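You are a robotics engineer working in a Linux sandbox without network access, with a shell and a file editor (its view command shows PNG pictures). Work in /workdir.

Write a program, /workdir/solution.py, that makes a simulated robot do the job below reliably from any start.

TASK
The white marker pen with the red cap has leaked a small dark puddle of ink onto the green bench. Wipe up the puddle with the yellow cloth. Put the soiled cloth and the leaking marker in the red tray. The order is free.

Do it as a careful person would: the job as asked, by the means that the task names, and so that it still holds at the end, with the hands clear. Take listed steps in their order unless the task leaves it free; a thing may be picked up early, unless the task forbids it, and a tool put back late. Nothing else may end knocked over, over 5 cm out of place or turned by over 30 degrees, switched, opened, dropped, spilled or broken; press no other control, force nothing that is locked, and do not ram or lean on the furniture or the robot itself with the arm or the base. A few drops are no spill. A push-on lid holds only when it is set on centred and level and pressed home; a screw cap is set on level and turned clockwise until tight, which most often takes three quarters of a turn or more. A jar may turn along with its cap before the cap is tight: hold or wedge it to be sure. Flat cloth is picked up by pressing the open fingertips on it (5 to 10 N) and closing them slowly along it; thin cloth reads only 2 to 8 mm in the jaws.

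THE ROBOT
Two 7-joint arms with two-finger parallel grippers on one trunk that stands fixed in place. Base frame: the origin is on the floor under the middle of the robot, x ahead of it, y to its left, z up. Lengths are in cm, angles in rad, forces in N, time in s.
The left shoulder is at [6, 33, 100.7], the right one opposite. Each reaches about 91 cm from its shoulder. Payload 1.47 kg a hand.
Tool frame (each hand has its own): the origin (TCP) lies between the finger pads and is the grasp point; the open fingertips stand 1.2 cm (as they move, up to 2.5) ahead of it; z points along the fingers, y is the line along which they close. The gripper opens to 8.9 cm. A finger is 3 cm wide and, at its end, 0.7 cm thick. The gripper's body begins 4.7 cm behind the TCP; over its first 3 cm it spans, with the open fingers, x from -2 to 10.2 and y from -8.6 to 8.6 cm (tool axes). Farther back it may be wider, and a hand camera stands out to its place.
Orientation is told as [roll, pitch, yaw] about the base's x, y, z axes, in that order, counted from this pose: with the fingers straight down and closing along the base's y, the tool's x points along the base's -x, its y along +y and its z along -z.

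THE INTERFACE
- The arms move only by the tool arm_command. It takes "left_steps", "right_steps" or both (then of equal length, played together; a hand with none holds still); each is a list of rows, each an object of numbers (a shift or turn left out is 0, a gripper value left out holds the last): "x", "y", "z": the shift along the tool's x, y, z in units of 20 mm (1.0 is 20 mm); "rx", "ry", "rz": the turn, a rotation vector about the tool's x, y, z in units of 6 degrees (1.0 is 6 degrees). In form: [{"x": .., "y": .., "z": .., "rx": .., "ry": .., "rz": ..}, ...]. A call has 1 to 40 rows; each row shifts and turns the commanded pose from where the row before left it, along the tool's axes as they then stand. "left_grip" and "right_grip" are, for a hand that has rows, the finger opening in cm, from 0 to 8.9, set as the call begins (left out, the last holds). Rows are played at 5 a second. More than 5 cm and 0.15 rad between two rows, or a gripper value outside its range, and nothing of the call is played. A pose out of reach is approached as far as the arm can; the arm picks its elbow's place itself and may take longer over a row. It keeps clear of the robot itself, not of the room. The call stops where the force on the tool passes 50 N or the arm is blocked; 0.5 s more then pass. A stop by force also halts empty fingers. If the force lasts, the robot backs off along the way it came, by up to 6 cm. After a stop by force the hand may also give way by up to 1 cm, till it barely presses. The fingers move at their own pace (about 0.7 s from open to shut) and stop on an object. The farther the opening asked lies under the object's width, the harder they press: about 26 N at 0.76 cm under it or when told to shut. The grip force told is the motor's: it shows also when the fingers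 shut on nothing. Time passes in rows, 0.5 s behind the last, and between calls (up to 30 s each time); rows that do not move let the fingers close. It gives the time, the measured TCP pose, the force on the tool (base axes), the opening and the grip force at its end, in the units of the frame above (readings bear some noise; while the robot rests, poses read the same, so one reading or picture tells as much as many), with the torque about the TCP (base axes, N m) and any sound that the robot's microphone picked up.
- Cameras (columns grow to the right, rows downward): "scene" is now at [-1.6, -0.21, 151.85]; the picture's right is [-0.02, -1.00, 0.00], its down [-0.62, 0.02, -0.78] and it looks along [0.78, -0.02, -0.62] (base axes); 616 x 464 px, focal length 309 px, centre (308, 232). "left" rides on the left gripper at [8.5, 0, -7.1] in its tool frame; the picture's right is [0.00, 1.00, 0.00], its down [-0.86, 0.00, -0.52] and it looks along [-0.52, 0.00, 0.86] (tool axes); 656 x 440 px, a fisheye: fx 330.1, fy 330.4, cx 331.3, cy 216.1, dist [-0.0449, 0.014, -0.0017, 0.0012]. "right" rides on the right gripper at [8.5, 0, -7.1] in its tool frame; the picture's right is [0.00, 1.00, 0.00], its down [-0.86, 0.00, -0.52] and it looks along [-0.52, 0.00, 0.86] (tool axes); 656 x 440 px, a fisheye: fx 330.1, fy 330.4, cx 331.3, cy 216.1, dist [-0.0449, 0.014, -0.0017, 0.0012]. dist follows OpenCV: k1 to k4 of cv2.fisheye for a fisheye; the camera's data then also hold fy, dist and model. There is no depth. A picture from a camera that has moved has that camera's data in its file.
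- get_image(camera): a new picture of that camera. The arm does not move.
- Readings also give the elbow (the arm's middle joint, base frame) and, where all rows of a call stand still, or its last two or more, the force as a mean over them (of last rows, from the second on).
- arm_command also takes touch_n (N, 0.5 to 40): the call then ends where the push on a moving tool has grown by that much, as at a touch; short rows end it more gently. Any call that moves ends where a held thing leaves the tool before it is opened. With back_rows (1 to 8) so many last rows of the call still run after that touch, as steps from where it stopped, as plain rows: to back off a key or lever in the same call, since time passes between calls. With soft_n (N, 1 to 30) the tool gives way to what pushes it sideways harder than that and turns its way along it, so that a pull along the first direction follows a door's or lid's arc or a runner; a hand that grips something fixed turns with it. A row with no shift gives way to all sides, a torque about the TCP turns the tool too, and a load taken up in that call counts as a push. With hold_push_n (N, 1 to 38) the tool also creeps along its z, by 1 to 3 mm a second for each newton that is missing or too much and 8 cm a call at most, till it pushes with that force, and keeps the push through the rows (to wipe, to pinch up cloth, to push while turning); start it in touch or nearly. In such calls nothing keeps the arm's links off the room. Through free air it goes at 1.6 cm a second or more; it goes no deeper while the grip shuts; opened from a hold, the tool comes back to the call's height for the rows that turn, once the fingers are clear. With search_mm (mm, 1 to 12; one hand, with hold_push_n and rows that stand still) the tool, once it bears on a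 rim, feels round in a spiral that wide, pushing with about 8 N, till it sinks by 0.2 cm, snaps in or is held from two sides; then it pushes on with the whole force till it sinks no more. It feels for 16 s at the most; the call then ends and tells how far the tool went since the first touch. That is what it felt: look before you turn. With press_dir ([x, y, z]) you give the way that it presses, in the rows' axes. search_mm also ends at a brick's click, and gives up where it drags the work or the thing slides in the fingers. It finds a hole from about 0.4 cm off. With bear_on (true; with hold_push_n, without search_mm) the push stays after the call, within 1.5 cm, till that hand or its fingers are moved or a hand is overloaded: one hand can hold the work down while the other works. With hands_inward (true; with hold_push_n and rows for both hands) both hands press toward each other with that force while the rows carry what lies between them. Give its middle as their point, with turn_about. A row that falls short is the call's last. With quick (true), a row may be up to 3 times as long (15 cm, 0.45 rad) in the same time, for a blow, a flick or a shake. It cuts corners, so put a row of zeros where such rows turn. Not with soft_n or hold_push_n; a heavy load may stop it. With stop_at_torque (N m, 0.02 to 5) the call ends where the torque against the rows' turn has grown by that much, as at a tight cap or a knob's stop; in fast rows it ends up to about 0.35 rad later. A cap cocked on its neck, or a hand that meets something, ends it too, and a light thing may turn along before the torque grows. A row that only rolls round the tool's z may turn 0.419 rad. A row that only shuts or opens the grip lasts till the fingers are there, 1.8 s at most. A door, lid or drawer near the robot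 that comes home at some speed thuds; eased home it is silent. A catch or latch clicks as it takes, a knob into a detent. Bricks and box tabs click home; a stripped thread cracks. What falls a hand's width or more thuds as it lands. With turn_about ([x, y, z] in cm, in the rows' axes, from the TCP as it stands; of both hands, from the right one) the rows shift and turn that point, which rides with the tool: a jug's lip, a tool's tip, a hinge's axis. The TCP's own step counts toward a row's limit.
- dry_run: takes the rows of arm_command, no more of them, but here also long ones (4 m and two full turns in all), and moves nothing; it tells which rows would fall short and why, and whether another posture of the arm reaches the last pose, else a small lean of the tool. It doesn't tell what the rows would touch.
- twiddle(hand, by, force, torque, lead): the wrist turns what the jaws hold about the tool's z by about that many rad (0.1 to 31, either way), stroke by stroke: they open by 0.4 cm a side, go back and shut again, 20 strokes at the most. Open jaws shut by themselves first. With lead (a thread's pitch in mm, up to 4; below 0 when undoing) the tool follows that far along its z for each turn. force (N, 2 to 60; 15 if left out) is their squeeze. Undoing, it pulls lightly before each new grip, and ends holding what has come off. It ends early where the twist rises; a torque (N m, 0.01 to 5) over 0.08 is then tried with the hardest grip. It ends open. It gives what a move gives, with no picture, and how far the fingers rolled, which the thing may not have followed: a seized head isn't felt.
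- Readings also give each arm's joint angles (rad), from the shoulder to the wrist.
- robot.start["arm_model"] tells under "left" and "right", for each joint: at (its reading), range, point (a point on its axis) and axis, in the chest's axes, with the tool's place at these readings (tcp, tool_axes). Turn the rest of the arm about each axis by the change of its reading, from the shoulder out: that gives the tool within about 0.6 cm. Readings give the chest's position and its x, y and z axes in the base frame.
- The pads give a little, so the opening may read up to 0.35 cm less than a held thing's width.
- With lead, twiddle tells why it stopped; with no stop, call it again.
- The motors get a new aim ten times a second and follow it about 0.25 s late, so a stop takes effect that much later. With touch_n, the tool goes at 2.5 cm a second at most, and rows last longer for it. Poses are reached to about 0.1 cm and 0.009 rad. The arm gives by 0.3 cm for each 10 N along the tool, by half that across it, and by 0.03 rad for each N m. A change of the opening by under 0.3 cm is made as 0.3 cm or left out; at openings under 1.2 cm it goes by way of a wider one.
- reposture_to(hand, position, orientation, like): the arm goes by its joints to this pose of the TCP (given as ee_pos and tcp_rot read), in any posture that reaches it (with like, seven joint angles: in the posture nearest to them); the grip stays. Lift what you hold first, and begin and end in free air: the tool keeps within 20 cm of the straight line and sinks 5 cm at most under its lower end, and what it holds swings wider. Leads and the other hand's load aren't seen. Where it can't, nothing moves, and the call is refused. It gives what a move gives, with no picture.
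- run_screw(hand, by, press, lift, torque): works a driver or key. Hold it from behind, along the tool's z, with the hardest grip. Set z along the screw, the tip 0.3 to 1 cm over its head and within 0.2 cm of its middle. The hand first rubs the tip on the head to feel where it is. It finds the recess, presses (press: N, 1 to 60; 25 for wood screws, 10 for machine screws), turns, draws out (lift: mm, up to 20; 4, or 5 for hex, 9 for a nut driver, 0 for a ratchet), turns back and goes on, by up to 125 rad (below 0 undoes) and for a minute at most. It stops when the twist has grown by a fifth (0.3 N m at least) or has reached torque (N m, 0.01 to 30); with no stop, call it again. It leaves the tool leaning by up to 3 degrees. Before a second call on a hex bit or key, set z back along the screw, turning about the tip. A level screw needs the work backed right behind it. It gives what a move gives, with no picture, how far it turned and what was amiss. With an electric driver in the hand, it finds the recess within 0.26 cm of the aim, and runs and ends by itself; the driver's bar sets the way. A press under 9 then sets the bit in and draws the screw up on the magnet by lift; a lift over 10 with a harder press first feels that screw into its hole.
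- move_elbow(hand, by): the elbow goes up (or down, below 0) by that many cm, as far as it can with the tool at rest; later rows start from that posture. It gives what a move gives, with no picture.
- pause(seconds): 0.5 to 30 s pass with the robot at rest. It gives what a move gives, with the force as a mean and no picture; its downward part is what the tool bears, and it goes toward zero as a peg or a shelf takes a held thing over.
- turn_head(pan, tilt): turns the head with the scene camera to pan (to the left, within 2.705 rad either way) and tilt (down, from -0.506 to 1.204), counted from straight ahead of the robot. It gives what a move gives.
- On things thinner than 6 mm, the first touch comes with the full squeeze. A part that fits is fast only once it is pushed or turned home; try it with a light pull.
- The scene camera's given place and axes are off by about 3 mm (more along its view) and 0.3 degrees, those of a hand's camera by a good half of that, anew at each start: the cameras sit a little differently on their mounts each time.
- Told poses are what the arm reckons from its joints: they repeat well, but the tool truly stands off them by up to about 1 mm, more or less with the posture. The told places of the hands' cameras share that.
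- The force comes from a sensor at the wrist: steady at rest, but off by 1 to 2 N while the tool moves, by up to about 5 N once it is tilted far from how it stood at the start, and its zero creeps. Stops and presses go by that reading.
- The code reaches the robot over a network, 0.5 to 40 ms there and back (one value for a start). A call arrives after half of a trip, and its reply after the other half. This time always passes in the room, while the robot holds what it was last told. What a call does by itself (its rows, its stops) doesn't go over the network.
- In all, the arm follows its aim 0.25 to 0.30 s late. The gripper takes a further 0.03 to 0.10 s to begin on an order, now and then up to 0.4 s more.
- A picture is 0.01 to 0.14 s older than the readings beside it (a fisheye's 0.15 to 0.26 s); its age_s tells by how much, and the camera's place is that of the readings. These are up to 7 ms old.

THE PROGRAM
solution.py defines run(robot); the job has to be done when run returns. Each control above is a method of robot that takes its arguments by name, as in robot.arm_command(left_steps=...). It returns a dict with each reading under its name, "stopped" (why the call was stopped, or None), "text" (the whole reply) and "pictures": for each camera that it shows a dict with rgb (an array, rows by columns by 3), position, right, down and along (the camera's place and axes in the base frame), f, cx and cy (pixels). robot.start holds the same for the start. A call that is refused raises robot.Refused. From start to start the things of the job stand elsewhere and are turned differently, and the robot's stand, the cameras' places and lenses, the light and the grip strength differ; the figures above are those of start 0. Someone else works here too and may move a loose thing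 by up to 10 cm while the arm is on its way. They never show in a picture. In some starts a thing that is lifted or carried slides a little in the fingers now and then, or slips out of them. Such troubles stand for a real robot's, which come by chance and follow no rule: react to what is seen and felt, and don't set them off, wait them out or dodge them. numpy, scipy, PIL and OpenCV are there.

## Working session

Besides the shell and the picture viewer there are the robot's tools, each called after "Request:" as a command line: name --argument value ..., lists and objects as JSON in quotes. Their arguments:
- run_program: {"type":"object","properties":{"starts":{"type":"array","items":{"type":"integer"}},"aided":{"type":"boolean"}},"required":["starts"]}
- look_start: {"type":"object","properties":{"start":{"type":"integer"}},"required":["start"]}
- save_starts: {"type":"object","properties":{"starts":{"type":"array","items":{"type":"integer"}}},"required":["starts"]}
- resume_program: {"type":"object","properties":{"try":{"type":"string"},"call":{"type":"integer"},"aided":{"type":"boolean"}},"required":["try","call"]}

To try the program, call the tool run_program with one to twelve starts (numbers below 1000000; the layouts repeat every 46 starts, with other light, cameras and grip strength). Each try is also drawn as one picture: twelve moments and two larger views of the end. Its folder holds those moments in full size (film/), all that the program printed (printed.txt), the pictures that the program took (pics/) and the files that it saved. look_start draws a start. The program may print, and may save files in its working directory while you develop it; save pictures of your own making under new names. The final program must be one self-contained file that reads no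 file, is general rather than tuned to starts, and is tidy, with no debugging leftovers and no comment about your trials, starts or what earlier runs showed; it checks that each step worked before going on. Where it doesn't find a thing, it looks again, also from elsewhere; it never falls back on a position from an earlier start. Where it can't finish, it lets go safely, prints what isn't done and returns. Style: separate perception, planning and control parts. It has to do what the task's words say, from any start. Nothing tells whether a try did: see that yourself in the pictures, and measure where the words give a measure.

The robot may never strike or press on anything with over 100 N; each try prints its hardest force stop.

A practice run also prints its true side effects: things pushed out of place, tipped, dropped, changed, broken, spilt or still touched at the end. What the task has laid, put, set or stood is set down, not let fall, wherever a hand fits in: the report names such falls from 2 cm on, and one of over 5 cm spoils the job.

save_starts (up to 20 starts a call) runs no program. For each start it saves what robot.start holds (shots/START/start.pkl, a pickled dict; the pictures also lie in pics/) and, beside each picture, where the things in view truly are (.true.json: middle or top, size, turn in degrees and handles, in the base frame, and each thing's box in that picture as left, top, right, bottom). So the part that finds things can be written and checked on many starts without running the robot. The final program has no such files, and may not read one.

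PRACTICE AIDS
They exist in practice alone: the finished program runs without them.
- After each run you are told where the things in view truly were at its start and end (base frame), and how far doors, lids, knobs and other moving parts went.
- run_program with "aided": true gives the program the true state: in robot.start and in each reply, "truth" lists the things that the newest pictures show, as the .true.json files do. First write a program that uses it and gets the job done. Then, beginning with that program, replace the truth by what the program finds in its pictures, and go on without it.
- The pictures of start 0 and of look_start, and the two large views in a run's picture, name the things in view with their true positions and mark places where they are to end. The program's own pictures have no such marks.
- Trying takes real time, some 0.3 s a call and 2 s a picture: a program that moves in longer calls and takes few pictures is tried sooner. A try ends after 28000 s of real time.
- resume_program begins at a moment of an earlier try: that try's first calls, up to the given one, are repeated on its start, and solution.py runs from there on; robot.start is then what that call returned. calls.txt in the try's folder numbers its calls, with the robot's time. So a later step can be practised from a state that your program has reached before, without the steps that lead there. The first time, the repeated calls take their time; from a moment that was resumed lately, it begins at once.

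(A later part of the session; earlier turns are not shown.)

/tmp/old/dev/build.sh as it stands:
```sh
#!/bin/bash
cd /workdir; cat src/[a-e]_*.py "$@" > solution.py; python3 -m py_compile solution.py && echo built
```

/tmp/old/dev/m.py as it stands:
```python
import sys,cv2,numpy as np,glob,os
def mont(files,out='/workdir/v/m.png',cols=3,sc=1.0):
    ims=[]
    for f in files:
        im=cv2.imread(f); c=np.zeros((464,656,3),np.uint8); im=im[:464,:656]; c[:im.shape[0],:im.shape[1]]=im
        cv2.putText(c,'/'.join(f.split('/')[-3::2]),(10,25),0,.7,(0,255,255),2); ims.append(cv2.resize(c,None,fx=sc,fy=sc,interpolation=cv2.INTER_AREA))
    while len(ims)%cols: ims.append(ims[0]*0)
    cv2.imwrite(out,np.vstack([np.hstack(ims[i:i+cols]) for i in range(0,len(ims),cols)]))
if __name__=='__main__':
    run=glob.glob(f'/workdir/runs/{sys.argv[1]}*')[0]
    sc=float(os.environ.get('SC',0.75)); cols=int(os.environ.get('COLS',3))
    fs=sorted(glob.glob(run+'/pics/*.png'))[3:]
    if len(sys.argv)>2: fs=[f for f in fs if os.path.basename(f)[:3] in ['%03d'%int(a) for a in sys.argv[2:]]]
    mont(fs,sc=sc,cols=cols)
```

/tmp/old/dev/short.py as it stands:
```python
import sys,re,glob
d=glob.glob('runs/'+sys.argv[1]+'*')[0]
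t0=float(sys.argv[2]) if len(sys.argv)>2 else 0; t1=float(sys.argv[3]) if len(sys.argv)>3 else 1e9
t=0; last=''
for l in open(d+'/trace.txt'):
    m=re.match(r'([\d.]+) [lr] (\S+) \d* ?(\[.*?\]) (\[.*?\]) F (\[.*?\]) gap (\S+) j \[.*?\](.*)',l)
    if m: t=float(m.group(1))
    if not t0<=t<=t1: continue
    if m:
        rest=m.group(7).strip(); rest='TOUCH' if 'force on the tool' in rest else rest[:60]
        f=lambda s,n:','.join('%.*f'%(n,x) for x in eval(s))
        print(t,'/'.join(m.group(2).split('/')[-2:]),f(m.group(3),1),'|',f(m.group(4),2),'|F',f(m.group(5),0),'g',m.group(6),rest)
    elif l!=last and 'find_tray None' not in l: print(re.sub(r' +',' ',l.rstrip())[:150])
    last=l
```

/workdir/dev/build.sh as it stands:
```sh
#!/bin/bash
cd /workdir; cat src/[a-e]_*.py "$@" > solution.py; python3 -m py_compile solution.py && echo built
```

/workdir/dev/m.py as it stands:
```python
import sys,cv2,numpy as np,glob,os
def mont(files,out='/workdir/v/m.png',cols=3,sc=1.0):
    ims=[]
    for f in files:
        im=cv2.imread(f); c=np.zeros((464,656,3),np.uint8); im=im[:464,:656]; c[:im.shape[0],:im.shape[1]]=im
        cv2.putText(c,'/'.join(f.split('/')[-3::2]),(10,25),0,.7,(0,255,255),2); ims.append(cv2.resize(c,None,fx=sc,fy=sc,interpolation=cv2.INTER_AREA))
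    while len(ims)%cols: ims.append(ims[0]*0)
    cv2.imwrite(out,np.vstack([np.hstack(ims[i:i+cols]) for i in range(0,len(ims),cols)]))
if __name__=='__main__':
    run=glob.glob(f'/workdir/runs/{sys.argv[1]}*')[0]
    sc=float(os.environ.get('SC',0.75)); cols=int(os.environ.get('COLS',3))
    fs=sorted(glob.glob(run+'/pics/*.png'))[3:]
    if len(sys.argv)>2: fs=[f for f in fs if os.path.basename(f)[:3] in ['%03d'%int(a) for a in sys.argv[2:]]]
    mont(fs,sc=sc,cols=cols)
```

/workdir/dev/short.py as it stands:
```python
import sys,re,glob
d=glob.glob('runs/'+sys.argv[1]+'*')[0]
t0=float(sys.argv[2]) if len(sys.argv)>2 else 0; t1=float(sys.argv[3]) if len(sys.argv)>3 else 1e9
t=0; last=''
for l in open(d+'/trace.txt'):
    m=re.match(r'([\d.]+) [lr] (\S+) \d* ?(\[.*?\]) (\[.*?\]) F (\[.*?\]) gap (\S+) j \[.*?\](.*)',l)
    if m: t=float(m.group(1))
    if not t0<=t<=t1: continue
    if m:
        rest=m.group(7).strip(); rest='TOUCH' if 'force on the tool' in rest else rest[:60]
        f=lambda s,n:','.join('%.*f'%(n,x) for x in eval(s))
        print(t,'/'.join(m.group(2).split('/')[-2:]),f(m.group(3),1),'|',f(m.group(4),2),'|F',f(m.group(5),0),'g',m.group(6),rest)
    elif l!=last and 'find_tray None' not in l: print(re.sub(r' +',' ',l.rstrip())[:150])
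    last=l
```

View /workdir/v/m.png

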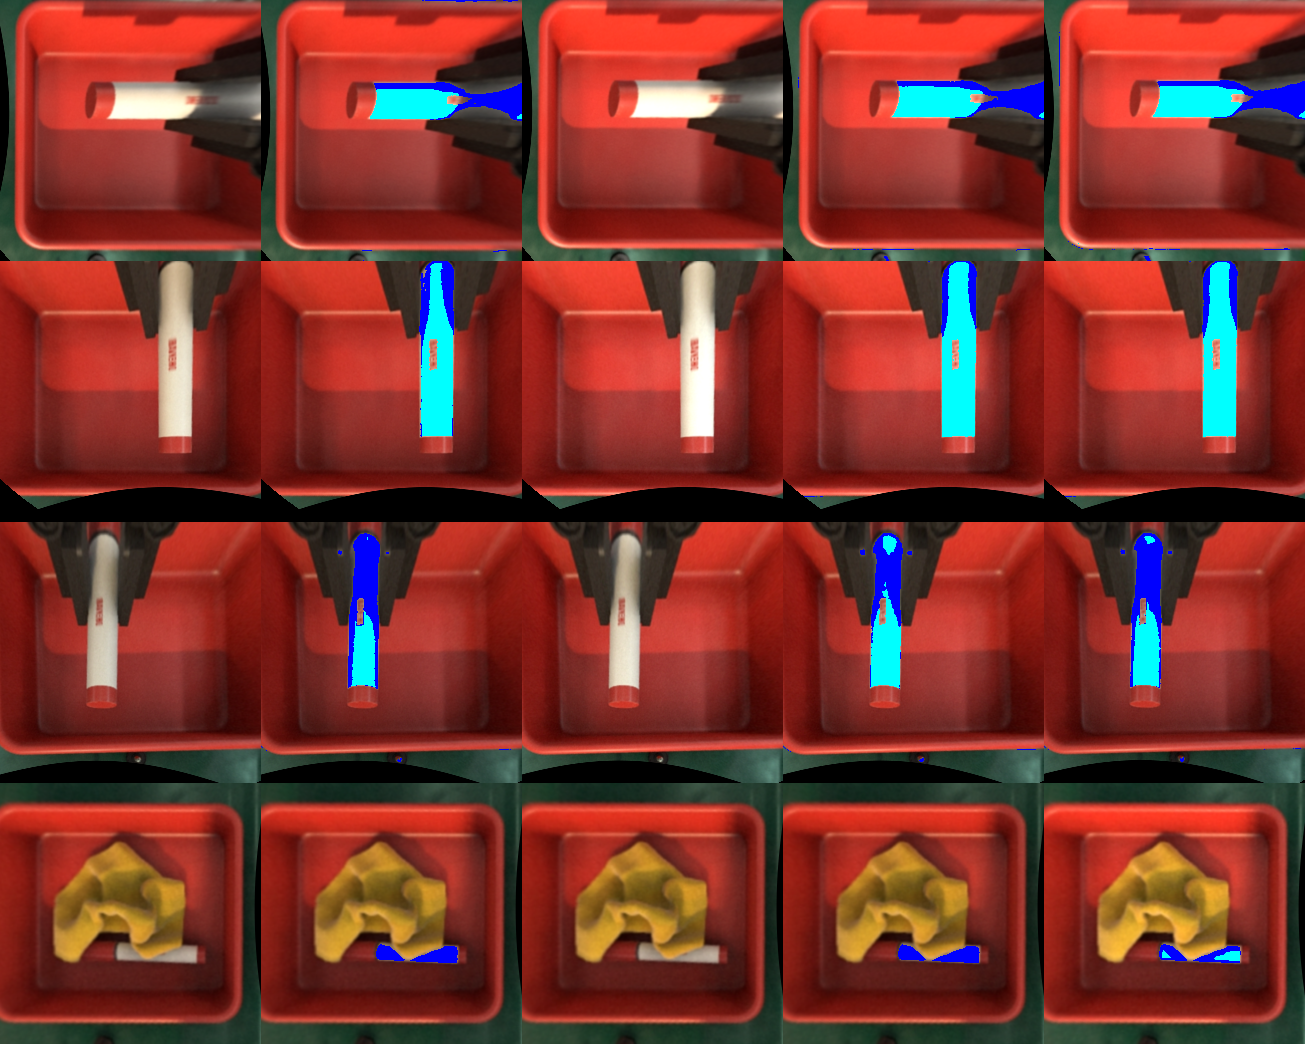

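```bash
cd /workdir && dev/build.sh dev/trace.py && rm -rf keep/src_v4c && cp -r src keep/src_v4c
```

```text
built
```

Request:
run_program --starts '[93,187,460014,298,153,150,338,230,299,46014,151,242]'

```text
start 93: the program ran to its end; ended at 133 s after 76 calls; force stops 0; side effects: none; picture: runs/032_start93/film.png
truly, at the start (base frame, cm): cleaning cloth middle [56.8, 19.8, 76.1], its own corners [[46.7, 27.8, 76.1], [48.7, 10.2, 76.1], [66.3, 12.0, 76.1], [64.4, 29.6, 76.1]], 100% lying open; reject tray middle [70.0, -17.0, 78.7], turned 0.0 degrees; marker pen middle [64.4, -34.5, 76.9], turned -173.0 degrees; lamp bracket middle [57.2, -45.6, 84.6], turned 112.0 degrees; lamp bracket middle [58.2, -48.1, 90.0], turned 85.0 degrees; lamp bracket middle [59.6, -45.7, 87.4], turned -99.0 degrees; lamp bracket middle [55.4, -49.9, 89.6], turned 83.0 degrees; lamp bracket middle [55.6, -46.2, 83.1], turned -26.0 degrees; lamp bracket middle [55.5, -48.9, 84.1], turned -45.0 degrees; lamp bracket middle [60.8, -46.9, 84.1], turned 6.0 degrees; lamp bracket middle [67.6, -43.4, 87.5], turned -123.0 degrees; lamp bracket middle [62.5, -44.6, 81.4], turned 176.0 degrees; lamp bracket middle [56.5, -53.4, 86.0], turned -24.0 degrees; lamp bracket middle [58.3, -46.5, 79.9], turned 26.0 degrees; lamp bracket middle [55.4, -53.8, 85.3], turned -117.0 degrees; lamp bracket middle [64.3, -47.5, 84.7], turned -33.0 degrees
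truly, at the end (base frame, cm): 
done

start 187: the program ran to its end; ended at 155 s after 87 calls; force stops 0; side effects: none; picture: runs/032_start187/film.png
truly, at the start (base frame, cm): 
truly, at the end (base frame, cm): 
stow_marker: the right hand missed the marker
done

start 460014: the program ran to its end; ended at 163 s after 99 calls; force stops 0; side effects: reject tray was pushed out of place; spare screw was pushed out of place; picture: runs/032_start460014/film.png
truly, at the start (base frame, cm): cleaning cloth middle [56.8, 24.8, 76.1], its own corners [[46.7, 32.8, 76.1], [48.7, 15.2, 76.1], [66.3, 17.0, 76.1], [64.4, 34.6, 76.1]], 100% lying open; reject tray middle [70.0, -12.0, 78.7], turned 0.0 degrees; marker pen middle [52.2, -19.3, 76.9], turned -64.0 degrees; lamp bracket middle [57.2, -40.6, 84.6], turned 112.0 degrees; lamp bracket middle [58.2, -43.1, 90.0], turned 85.0 degrees; lamp bracket middle [55.4, -44.9, 89.6], turned 83.0 degrees; lamp bracket middle [59.6, -40.7, 87.4], turned -99.0 degrees; lamp bracket middle [55.6, -41.2, 83.1], turned -26.0 degrees; lamp bracket middle [55.5, -43.9, 84.1], turned -45.0 degrees; lamp bracket middle [60.8, -41.9, 84.1], turned 6.0 degrees; thumb screw middle [59.8, 5.5, 76.8], turned -10.0 degrees; lamp bracket middle [56.5, -48.4, 86.0], turned -24.0 degrees; thumb screw middle [62.2, 9.2, 76.8], turned 170.0 degrees; lamp bracket middle [62.5, -39.6, 81.4], turned 176.0 degrees; lamp bracket middle [67.6, -38.4, 87.5], turned -123.0 degrees; lamp bracket middle [58.3, -41.5, 79.9], turned 26.0 degrees
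truly, at the end (base frame, cm): cleaning cloth middle [72.1, -2.1, 78.1], its own corners [[69.3, -4.0, 76.7], [69.6, -8.5, 76.7], [73.6, -4.6, 76.8], [75.7, 0.7, 77.5]], 34% lying open; reject tray middle [73.4, -0.1, 79.1], turned 21.0 degrees; marker pen middle [78.3, 1.9, 77.8], turned -65.0 degrees; thumb screw middle [66.8, 7.4, 76.8], turned -144.0 degrees; thumb screw middle [62.4, 5.7, 76.8], turned 66.0 degrees; thumb screw middle [64.7, 7.5, 76.8], turned -41.0 degrees; thumb screw middle [59.8, 5.5, 76.8], turned -10.0 degrees; thumb screw middle [62.2, 9.2, 76.8], turned 170.0 degrees; L-106 lamp plug middle [85.9, 7.2, 76.4], turned 96.0 degrees; white lamp wire middle [92.5, 5.7, 79.2]; black lamp wire middle [92.7, 6.1, 79.1]; thumb screw middle [92.5, 4.2, 78.1], turned 44.0 degrees; spot lamp middle [94.0, 1.0, 78.4], turned -65.0 degrees; thumb screw middle [95.5, -2.2, 78.1], turned -174.0 degrees; lamp bracket middle [95.6, 1.7, 78.1], turned -65.0 degrees; L-101 lamp plug middle [88.3, -25.3, 76.4], turned 123.0 degrees
truly, parts that move: belt speed dial turns from -45 (shut) to 45 (open) degrees: 0 at the start, 0 to 0 on the way, 0 at the end; belt stop button slides from 0 (shut) to 4 (open) mm: -0 at the start, -0 to -0 on the way, -0 at the end; belt start button slides from 0 (shut) to 4 (open) mm: -0 at the start, -0 to -0 on the way, -0 at the end; belt power switch turns from 0 (shut) to 90 (open) degrees: 0 at the start, 0 to 0 on the way, 0 at the end
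stow_marker: the right hand missed the marker
done

start 298: the program ran to its end; ended at 132 s after 76 calls; force stops 0; side effects: none; picture: runs/032_start298/film.png
truly, at the start (base frame, cm): cleaning cloth middle [61.8, 19.8, 76.1], its own corners [[51.7, 27.8, 76.1], [53.7, 10.2, 76.1], [71.3, 12.0, 76.1], [69.4, 29.6, 76.1]], 100% lying open; reject tray middle [75.0, -17.0, 78.7], turned 0.0 degrees; marker pen middle [63.5, -34.4, 76.9], turned 8.0 degrees; lamp bracket middle [62.2, -45.6, 84.6], turned 112.0 degrees; lamp bracket middle [60.4, -49.9, 89.6], turned 83.0 degrees; lamp bracket middle [63.2, -48.1, 90.0], turned 85.0 degrees; lamp bracket middle [60.6, -46.2, 83.1], turned -26.0 degrees; lamp bracket middle [64.6, -45.7, 87.4], turned -99.0 degrees; lamp bracket middle [60.5, -48.9, 84.1], turned -45.0 degrees; lamp bracket middle [65.8, -46.9, 84.1], turned 6.0 degrees; lamp bracket middle [61.5, -53.4, 86.0], turned -24.0 degrees; lamp bracket middle [60.4, -53.8, 85.3], turned -117.0 degrees; lamp bracket middle [63.3, -46.5, 79.9], turned 26.0 degrees; lamp bracket middle [67.5, -44.6, 81.4], turned 176.0 degrees; lamp bracket middle [62.1, -48.1, 77.8], turned -88.0 degrees; lamp bracket middle [72.6, -43.4, 87.5], turned -123.0 degrees
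truly, at the end (base frame, cm): 
done

start 153: the program ran to its end; ended at 150 s after 78 calls; force stops 0; side effects: none; picture: runs/032_start153/film.png
truly, at the start (base frame, cm): 
truly, at the end (base frame, cm): 
done

start 150: the program ran to its end; ended at 163 s after 88 calls; force stops 0; side effects: none; picture: runs/032_start150/film.png
truly, at the start (base frame, cm): cleaning cloth middle [66.8, 14.8, 76.1], its own corners [[56.7, 22.8, 76.1], [58.7, 5.2, 76.1], [76.3, 7.0, 76.1], [74.4, 24.6, 76.1]], 100% lying open; reject tray middle [80.0, -22.0, 78.7], turned 0.0 degrees; marker pen middle [57.5, -29.7, 76.9], turned -102.0 degrees; lamp bracket middle [65.4, -54.9, 89.6], turned 83.0 degrees; lamp bracket middle [67.2, -50.6, 84.6], turned 112.0 degrees; lamp bracket middle [68.2, -53.1, 90.0], turned 85.0 degrees; lamp bracket middle [65.5, -53.9, 84.1], turned -45.0 degrees; lamp bracket middle [65.6, -51.2, 83.1], turned -26.0 degrees; lamp bracket middle [69.6, -50.7, 87.4], turned -99.0 degrees; lamp bracket middle [66.5, -58.4, 86.0], turned -24.0 degrees; lamp bracket middle [65.4, -58.8, 85.3], turned -117.0 degrees; lamp bracket middle [70.8, -51.9, 84.1], turned 6.0 degrees; lamp bracket middle [68.3, -51.5, 79.9], turned 26.0 degrees; lamp bracket middle [67.1, -53.1, 77.8], turned -88.0 degrees; lamp bracket middle [72.5, -49.6, 81.4], turned 176.0 degrees; lamp bracket middle [77.6, -48.4, 87.5], turned -123.0 degrees
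truly, at the end (base frame, cm): 
stow_marker: the right hand missed the marker
done

start 338: the program ran to its end; ended at 140 s after 77 calls; force stops 0; side effects: none; picture: runs/032_start338/film.png
truly, at the start (base frame, cm): cleaning cloth middle [66.8, 19.8, 76.1], its own corners [[56.7, 27.8, 76.1], [58.7, 10.2, 76.1], [76.3, 12.0, 76.1], [74.4, 29.6, 76.1]], 100% lying open; reject tray middle [80.0, -17.0, 78.7], turned 0.0 degrees; marker pen middle [65.4, -30.9, 76.9], turned 79.0 degrees; lamp bracket middle [65.4, -49.9, 89.6], turned 83.0 degrees; lamp bracket middle [67.2, -45.6, 84.6], turned 112.0 degrees; lamp bracket middle [68.2, -48.1, 90.0], turned 85.0 degrees; lamp bracket middle [65.6, -46.2, 83.1], turned -26.0 degrees; lamp bracket middle [65.5, -48.9, 84.1], turned -45.0 degrees; lamp bracket middle [69.6, -45.7, 87.4], turned -99.0 degrees; lamp bracket middle [66.5, -53.4, 86.0], turned -24.0 degrees; lamp bracket middle [70.8, -46.9, 84.1], turned 6.0 degrees; lamp bracket middle [65.4, -53.8, 85.3], turned -117.0 degrees; lamp bracket middle [68.3, -46.5, 79.9], turned 26.0 degrees; lamp bracket middle [67.1, -48.1, 77.8], turned -88.0 degrees; lamp bracket middle [72.5, -44.6, 81.4], turned 176.0 degrees; lamp bracket middle [77.6, -43.4, 87.5], turned -123.0 degrees
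truly, at the end (base frame, cm): 
done

start 230: the program ran to its end; ended at 140 s after 76 calls; force stops 0; side effects: none; picture: runs/032_start230/film.png
truly, at the start (base frame, cm): cleaning cloth middle [61.8, 19.8, 76.1], its own corners [[51.7, 27.8, 76.1], [53.7, 10.2, 76.1], [71.3, 12.0, 76.1], [69.4, 29.6, 76.1]], 100% lying open; reject tray middle [75.0, -17.0, 78.7], turned 0.0 degrees; marker pen middle [68.7, -30.8, 76.9], turned -173.0 degrees; lamp bracket middle [63.2, -48.1, 90.0], turned 85.0 degrees; lamp bracket middle [60.4, -49.9, 89.6], turned 83.0 degrees; lamp bracket middle [62.2, -45.6, 84.6], turned 112.0 degrees; lamp bracket middle [64.6, -45.7, 87.4], turned -99.0 degrees; thumb screw middle [64.8, 0.5, 76.8], turned -10.0 degrees; lamp bracket middle [60.5, -48.9, 84.1], turned -45.0 degrees; lamp bracket middle [60.6, -46.2, 83.1], turned -26.0 degrees; thumb screw middle [67.2, 4.2, 76.8], turned 170.0 degrees; lamp bracket middle [61.5, -53.4, 86.0], turned -24.0 degrees; lamp bracket middle [65.8, -46.9, 84.1], turned 6.0 degrees; lamp bracket middle [60.4, -53.8, 85.3], turned -117.0 degrees; thumb screw middle [67.8, -1.0, 76.8], turned 60.0 degrees
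truly, at the end (base frame, cm): 
done

start 299: the program ran to its end; ended at 137 s after 77 calls; force stops 0; side effects: none; picture: runs/032_start299/film.png
truly, at the start (base frame, cm): cleaning cloth middle [66.8, 24.8, 76.1], its own corners [[56.7, 32.8, 76.1], [58.7, 15.2, 76.1], [76.3, 17.0, 76.1], [74.4, 34.6, 76.1]], 100% lying open; reject tray middle [80.0, -12.0, 78.7], turned 0.0 degrees; marker pen middle [70.2, -24.1, 76.9], turned 2.0 degrees; lamp bracket middle [65.4, -44.9, 89.6], turned 83.0 degrees; lamp bracket middle [68.2, -43.1, 90.0], turned 85.0 degrees; lamp bracket middle [67.2, -40.6, 84.6], turned 112.0 degrees; lamp bracket middle [65.5, -43.9, 84.1], turned -45.0 degrees; lamp bracket middle [69.6, -40.7, 87.4], turned -99.0 degrees; lamp bracket middle [65.6, -41.2, 83.1], turned -26.0 degrees; lamp bracket middle [66.5, -48.4, 86.0], turned -24.0 degrees; lamp bracket middle [65.4, -48.8, 85.3], turned -117.0 degrees; lamp bracket middle [70.8, -41.9, 84.1], turned 6.0 degrees
truly, at the end (base frame, cm): 
done

start 46014: the program ran to its end; ended at 136 s after 76 calls; force stops 0; side effects: none; picture: runs/032_start46014/film.png
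truly, at the start (base frame, cm): 
truly, at the end (base frame, cm): 
done

start 151: the program ran to its end; ended at 139 s after 76 calls; force stops 0; side effects: none; picture: runs/032_start151/film.png
truly, at the start (base frame, cm): 
truly, at the end (base frame, cm): 
done

start 242: the program ran to its end; ended at 139 s after 76 calls; force stops 0; side effects: none; picture: runs/032_start242/film.png
truly, at the start (base frame, cm): cleaning cloth middle [66.8, 14.8, 76.1], its own corners [[56.7, 22.8, 76.1], [58.7, 5.2, 76.1], [76.3, 7.0, 76.1], [74.4, 24.6, 76.1]], 100% lying open; reject tray middle [80.0, -22.0, 78.7], turned 0.0 degrees; marker pen middle [57.5, -29.7, 76.9], turned -102.0 degrees; thumb screw middle [69.8, -4.5, 76.8], turned -10.0 degrees
truly, at the end (base frame, cm): 
done
```

```bash
cd /workdir && python3 dev/short.py 032_start460014 15 170 | cut -c1-170
```

```text
15.7 feel_bench/feel 49.5,-7.3,78.5 | 0.00,-0.00,0.03 |F 0,-0,1 g 2.96 TOUCH
16.7 feel_bench/feel 49.5,-7.4,78.5 | 0.00,-0.00,0.03 |F -0,-0,1 g 3.0 TOUCH
 > find_marker [ 52.26 -19.3 ] -63.9
 > find_cloth [59.1 20.81] area 156.438
 > find_cloth [56.33 24.81] area 344.938
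 > find_cloth [56.52 24.74] area 329.312
 > find_cloth [57.03 24.74] area 339.375
 > find_tray [ 70.08 -11.99] 0.0
19.3 travel/move 49.4,-7.4,97.1 | 0.01,-0.00,0.03 |F -0,0,-0 g 2.96 
20.6 travel/move 52.2,-19.3,99.9 | -0.00,0.00,0.03 |F 0,0,-0 g 8.84 
 > find_marker [ 51.96 -19.27] -63.5
 > find_tray [ 70.08 -11.99] 0.0
 > find_marker [ 51.96 -19.27] -63.5
 > find_tray [ 70.08 -11.99] 0.0
 > plan_marker_grasp [ 51.96 -19.27 78.46] yaw -64 lean [0. 0.] stroke None
24.7 travel/move 52.0,-19.3,97.1 | 0.00,0.00,-1.11 |F -0,-0,0 g 3.0 
25.7 travel/move 52.0,-19.3,91.5 | 0.00,0.00,-1.11 |F -0,-0,1 g 3.0 
 > find_marker [ 52.18 -19.26] -64.0
 > find_tray [ 70.08 -11.99] 0.0
27.4 come_down/move 52.1,-19.1,86.5 | 0.00,0.00,-1.11 |F 0,-0,0 g 3.0 
31.0 come_down/feel 52.1,-19.1,79.4 | 0.00,0.00,-1.11 |F -0,-1,0 g 3.0 
32.9 come_down/feel 52.2,-19.2,78.5 | 0.00,0.00,-1.11 |F -0,0,1 g 3.04 TOUCH
34.0 come_down/feel 52.2,-19.2,78.5 | 0.00,0.00,-1.11 |F -0,0,0 g 3.0 TOUCH
35.3 pick_up_marker/set_opening 52.2,-19.2,78.5 | 0.00,0.00,-1.11 |F -0,-0,0 g 0.0 
!! stow_marker: the right hand missed the marker
38.5 free_hands 52.2,-19.2,97.1 | 0.00,0.00,-1.11 |F 0,-0,-0 g 3.0 
39.8 travel/move 52.2,-19.3,100.0 | -0.00,0.00,-1.11 |F -0,-0,-0 g 8.88 
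 > find_marker [ 52.84 -29.3 ] -76.5
 > find_tray [ 70.08 -11.99] 0.0
41.6 travel/move 52.9,-29.3,100.0 | 0.00,-0.01,-1.11 |F -0,0,0 g 8.88 
 > find_marker [ 52.8 -29.19] -76.5
 > find_tray [ 70.08 -11.99] 0.0
 > plan_marker_grasp [ 52.8 -29.19 78.46] yaw -76 lean [0. 0.] stroke None
43.5 travel/move 52.8,-29.1,97.0 | -0.01,0.00,-1.33 |F 0,-0,-0 g 2.96 
44.4 travel/move 52.8,-29.2,91.4 | -0.00,0.00,-1.33 |F -0,0,-0 g 2.96 
 > find_marker [ 52.89 -29.05] -76.6
46.2 come_down/move 53.0,-29.1,86.5 | 0.01,-0.00,-1.33 |F -0,0,0 g 2.96 
49.7 come_down/feel 53.0,-29.1,79.5 | 0.01,-0.00,-1.33 |F 0,0,0 g 2.96 
51.8 come_down/feel 53.0,-29.1,78.5 | -0.00,0.00,-1.33 |F 0,-0,1 g 2.92 TOUCH
53.1 come_down/feel 53.0,-29.1,78.5 | -0.01,0.00,-1.33 |F 0,-0,0 g 2.92 TOUCH
54.2 pick_up_marker/set_opening 53.0,-29.1,78.5 | -0.00,0.00,-1.33 |F 1,0,0 g 1.68 
 > find_marker_shift -0.25
55.6 pick_up_marker/move 52.9,-29.1,84.1 | -0.01,0.02,-1.33 |F 2,1,-10 g 1.68 
 > plan_marker_placing [70.44 -9.43 79.37] yaw -0 lean [ 0. 16.]
 > plan_low_route [array([ 52.9, -29.1, 85.2]), array([ 70.4, -11. , 85. ])]
56.4 lay_marker_in_tray/move 52.9,-29.1,85.3 | -0.00,0.02,-1.34 |F -1,2,-9 g 1.68 
59.8 lay_marker_in_tray/move 70.5,-11.0,85.1 | 0.27,-0.01,0.01 |F 0,-1,1 g 1.68 
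 > find_marker_shift 0.0
 > find_tray [73.96 0.47] 20.0
 > plan_marker_placing [77.71 1.45 79.55] yaw -70 lean [23. 8.]
 > plan_low_route [array([ 70.5, -11.7, 87.6]), array([74.4, 0.3, 87.4])]
61.5 lay_marker_in_tray/move 70.5,-11.7,87.6 | 0.27,-0.01,0.00 |F -0,-0,-0 g 1.68 
64.9 lay_marker_in_tray/move 74.5,0.2,87.3 | 0.41,0.00,-1.22 |F 0,0,-0 g 1.68 
 > find_marker_shift -0.25
 > find_tray [73.96 0.47] 20.0
69.6 lay_marker_in_tray/feel 77.1,1.2,80.8 | 0.42,-0.00,-1.23 |F -0,0,1 g 1.68 TOUCH
70.7 lay_marker_in_tray/feel 77.2,1.2,80.8 | 0.42,-0.00,-1.23 |F 0,0,0 g 1.68 
71.8 lay_marker_in_tray/feel 77.3,1.3,80.8 | 0.42,-0.00,-1.22 |F 0,0,1 g 1.68 TOUCH
73.0 lay_marker_in_tray/feel 77.2,1.3,80.7 | 0.42,-0.01,-1.23 |F 0,-0,2 g 1.68 
74.2 release/set_opening 77.2,1.3,80.6 | 0.41,-0.00,-1.23 |F 0,-0,0 g 2.96 
75.1 lay_marker_in_tray/release 77.2,1.3,80.7 | 0.41,-0.00,-1.23 |F 0,-0,0 g 2.96 
76.8 lay_marker_in_tray/move 73.3,-0.1,89.7 | 0.41,-0.00,-1.22 |F 0,-0,0 g 2.96 
78.8 travel/move 70.4,-1.2,96.9 | 0.42,-0.00,-1.23 |F 0,-0,0 g 2.96 
79.7 travel/move 69.7,-1.6,99.6 | 0.20,0.02,-1.22 |F 0,-0,0 g 8.88 
 > find_tray [73.02 -0.2 ] 21.0
 > find_marker [77.26 3.5 ] 115.5
 > find_puddle [53.62 -2.95] area 12.812
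83.1 travel/move 53.6,-3.0,100.1 | -0.01,0.00,-1.23 |F 0,-0,-0 g 8.88 
 > find_puddle [53.66 -2.88] area 12.250
85.3 travel/move 52.6,20.5,99.4 | 0.21,0.12,-1.22 |F 0,-0,0 g 8.88 
 > find_cloth [56.7 24.95] area 332.750
 > plan_pinch [56.22 24.41 78.8 ] yaw -131 lean [11. 13.]
89.9 travel/move 52.5,20.2,97.0 | 0.00,0.31,-2.29 |F 0,-0,1 g 6.01 
91.5 travel/move 52.9,20.6,95.1 | -0.00,0.30,-2.29 |F -0,-0,0 g 6.01 
 > find_cloth [56.67 24.98] area 334.625
93.0 pick_up_cloth/move 55.4,23.4,83.0 | 0.00,0.30,-2.29 |F 1,-0,-0 g 6.01 
96.0 pick_up_cloth/feel 56.1,24.3,78.5 | 0.00,0.30,-2.29 |F 1,-0,1 g 6.01 TOUCH
97.0 pick_up_cloth/feel 56.1,24.2,78.5 | 0.00,0.30,-2.28 |F 0,-0,1 g 6.01 TOUCH
98.4 fetch_cloth/pick_up_cloth 56.1,24.3,78.5 | 0.00,0.30,-2.28 |F -2,-3,6 g 6.08 
99.5 pick_up_cloth/set_opening 55.9,24.5,78.7 | -0.01,0.30,-2.29 |F -4,-0,7 g 5.08 
100.9 pick_up_cloth/set_opening 55.8,24.6,78.8 | -0.01,0.30,-2.29 |F -4,1,8 g 4.08 
102.2 pick_up_cloth/set_opening 55.8,24.7,78.9 | -0.01,0.30,-2.29 |F -4,2,8 g 3.0 
103.4 pick_up_cloth/set_opening 55.9,24.6,78.9 | -0.01,0.30,-2.29 |F -2,2,7 g 2.04 
104.8 pick_up_cloth/set_opening 55.9,24.6,78.9 | -0.01,0.30,-2.29 |F -2,3,6 g 0.75 
106.1 pick_up_cloth/set_opening 55.9,24.7,78.9 | -0.01,0.30,-2.29 |F -3,2,7 g 0.29 
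108.3 dangle/move 56.0,24.3,97.1 | 0.01,0.38,-2.29 |F 0,-0,-0 g 0.23 
 > plan_run_up [ 58.96 -14.75 78.46] yaw -156 lean [0. 0.]
112.5 dangle/move 59.0,-14.8,98.0 | 0.00,-0.00,-2.72 |F -0,0,-0 g 0.23 
 > find_tray [73.02 -0.2 ] 21.0
115.0 land_cloth/move 59.0,-14.7,85.9 | -0.01,0.00,-2.72 |F -0,0,0 g 0.23 
118.7 land_cloth/feel 59.0,-14.7,79.2 | 0.01,0.00,-2.72 |F -0,0,1 g 0.23 TOUCH
119.9 land_cloth/feel 59.0,-14.7,79.2 | 0.01,0.00,-2.72 |F -0,0,1 g 0.23 
121.0 land_cloth/feel 59.0,-14.7,79.0 | 0.01,0.01,-2.73 |F 1,-0,2 g 0.23 TOUCH
122.2 land_cloth/feel 59.0,-14.7,79.0 | 0.00,-0.00,-2.72 |F 1,-0,2 g 0.23 
123.4 land_cloth/feel 59.0,-14.7,79.0 | 0.00,0.00,-2.73 |F -0,-0,3 g 0.23 TOUCH
124.5 land_cloth/feel 59.0,-14.7,79.0 | 0.00,0.00,-2.73 |F -0,-0,3 g 0.23 
125.9 wipe/slide 59.0,-14.7,78.9 | 0.00,0.01,-2.72 |F -0,-1,6 g 0.23 
134.4 wipe/slide 54.3,-1.2,78.7 | 0.01,0.01,-2.73 |F 2,-4,6 g 0.23 
143.0 wipe/slide 54.2,-2.5,78.7 | -0.01,0.00,-2.72 |F -0,2,6 g 0.23 
144.4 wipe/slide 55.1,-6.2,78.6 | -0.01,0.00,-2.72 |F -0,2,5 g 0.23 
146.5 dangle/move 55.1,-6.4,97.7 | 0.00,0.00,-2.73 |F 0,-0,-0 g 0.23 
147.9 dangle/move 58.9,-14.7,98.0 | 0.00,0.00,-2.72 |F -0,-0,-0 g 0.23 
 > find_ink None area 0.000
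 > plan_cloth_placing [71.7 -1.25 80.74] yaw -159 lean [6. 3.]
150.3 dangle/move 71.5,-1.4,97.8 | -0.02,0.24,-2.78 |F -0,0,-0 g 0.23 
 > find_tray [73.02 -0.2 ] 21.0
153.6 lay_cloth_in_tray/move 71.8,-1.2,85.7 | -0.01,0.12,-2.77 |F 0,-0,0 g 0.23 
156.1 lay_cloth_in_tray/feel 71.7,-1.3,80.9 | -0.01,0.12,-2.77 |F 0,-1,0 g 0.23 
157.5 release/set_opening 71.7,-1.4,80.9 | -0.01,0.12,-2.77 |F 0,-0,0 g 5.01 
158.4 lay_cloth_in_tray/release 71.7,-1.4,80.9 | -0.01,0.12,-2.77 |F 0,-0,0 g 5.01 
160.8 lay_cloth_in_tray/move 70.4,-2.0,92.7 | -0.01,0.12,-2.77 |F 1,-0,-0 g 5.01 
161.8 travel/move 69.4,-2.4,97.1 | -0.01,0.12,-2.77 |F 0,-0,0 g 5.01 
163.3 travel/move 68.7,-2.3,99.3 | -0.01,0.20,-2.77 |F -0,-0,-0 g 8.88 
 > find_tray [73.02 -0.2 ] 21.0
 > find_cloth [72.36 -2.09] area 109.250
 > find_cloth [72.81 -1.75] area 75.875
 > find_marker [77.3 4.04] -65.2
!! done
```

View /workdir/runs/032_start460014/film.png

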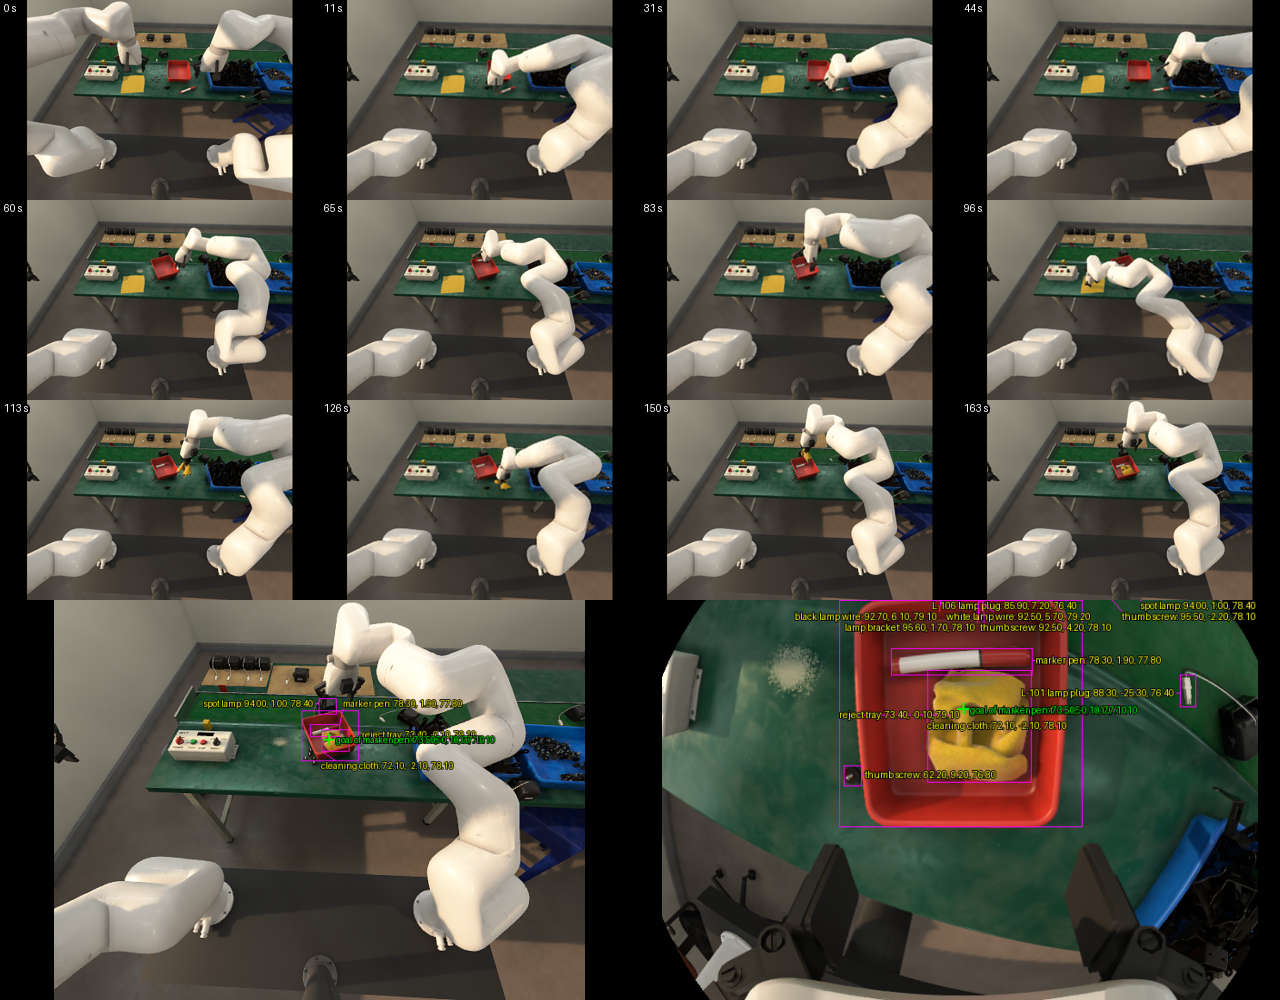

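```bash
cd /workdir && ls runs/032_start460014/pics | grep png | tr '\n' ' '; sed -n 28,52p runs/032_start460014/calls.txt | cut -c1-260; grep -n "5[4-9]\.[0-9] \|6[01]\.[0-9] " runs/032_start460014/trace.txt | cut -c1-330 | head
```

```text
000_left.png 000_right.png 000_scene.png 006_right.png 015_right.png 019_right.png 029_right.png 031_right.png 035_right.png 042_right.png 047_right.png 048_scene.png 052_right.png 053_scene.png 065_right.png 068_right.png 070_right.png 074_right.png 090_right.png 091_scene.png 109_right.png 111_right.png 112_scene.png 121_right.png 28 44.5 s get_image
29 46.2 s arm_command
30 49.7 s arm_command
31 51.8 s arm_command
32 53.1 s arm_command
33 54.2 s arm_command
34 54.2 s get_image
35 55.6 s arm_command
36 56.4 s arm_command
37 59.8 s arm_command
38 59.8 s get_image
39 59.9 s get_image
40 61.5 s arm_command
41 64.9 s arm_command
42 64.9 s get_image
43 65.0 s get_image
44 69.6 s arm_command
45 70.7 s arm_command
46 71.8 s arm_command
47 73.0 s arm_command
48 74.2 s arm_command
49 75.1 s arm_command
50 76.8 s arm_command
51 78.8 s arm_command
52 79.7 s arm_command
13:   > find_cloth [59.1  20.81] area 156.438
53:54.2 r stow_marker/pick_up_marker/set_opening 2 [53.0, -29.13, 78.5] [-0.003, 0.0, -1.333] F [0.6, 0.3, 0.4] gap 1.68 j [0.2, 0.3, -0.1, 2.2, 0.0, 0.6, -1.8]  
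55:55.6 r stow_marker/pick_up_marker/move 4 [52.86, -29.09, 84.09] [-0.005, 0.021, -1.335] F [1.7, 1.1, -9.7] gap 1.68 j [0.1, 0.2, -0.1, 2.2, 0.0, 0.8, -1.8]  
58:56.4 r stow_marker/lay_marker_in_tray/move 1 [52.9, -29.14, 85.26] [-0.003, 0.022, -1.34] F [-0.9, 1.5, -9.0] gap 1.68 j [0.1, 0.2, -0.1, 2.2, 0.0, 0.8, -1.8]  
59:59.8 r stow_marker/lay_marker_in_tray/move 14 [70.48, -11.04, 85.14] [0.265, -0.009, 0.005] F [0.3, -1.0, 0.7] gap 1.68 j [0.1, 0.8, 0.3, 1.3, 0.1, 1.0, -2.9]  
64:61.5 r stow_marker/lay_marker_in_tray/move 2 [70.47, -11.68, 87.6] [0.265, -0.009, 0.002] F [-0.2, -0.3, -0.1] gap 1.68 j [0.1, 0.8, 0.3, 1.2, 0.1, 1.1, -2.9]  
83:   > find_cloth [56.7  24.95] area 332.750
121:156.1 r use_and_stow_cloth/lay_cloth_in_tray/feel 10 [71.69, -1.27, 80.9] [-0.009, 0.122, -2.775] F [0.3, -0.6, 0.2] gap 0.23 j [0.6, 1.0, -0.2, 0.9, 0.2, 1.0, 0.0]  
122:157.5 r lay_cloth_in_tray/release/set_opening 2 [71.7, -1.35, 80.89] [-0.007, 0.124, -2.773] F [0.3, -0.3, 0.3] gap 5.01 j [0.6, 1.0, -0.2, 0.9, 0.2, 1.0, 0.0]  
123:158.4 r use_and_stow_cloth/lay_cloth_in_tray/release 2 [71.7, -1.35, 80.88] [-0.007, 0.124, -2.773] F [0.3, -0.5, 0.2] gap 5.01 j [0.6, 1.0, -0.2, 0.9, 0.2, 1.0, 0.0]  
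```

```bash
cd /workdir && SC=1 COLS=2 python3 dev/m.py 032_start460014 035 042 047 048 052 053
```

```text
(no output)
```

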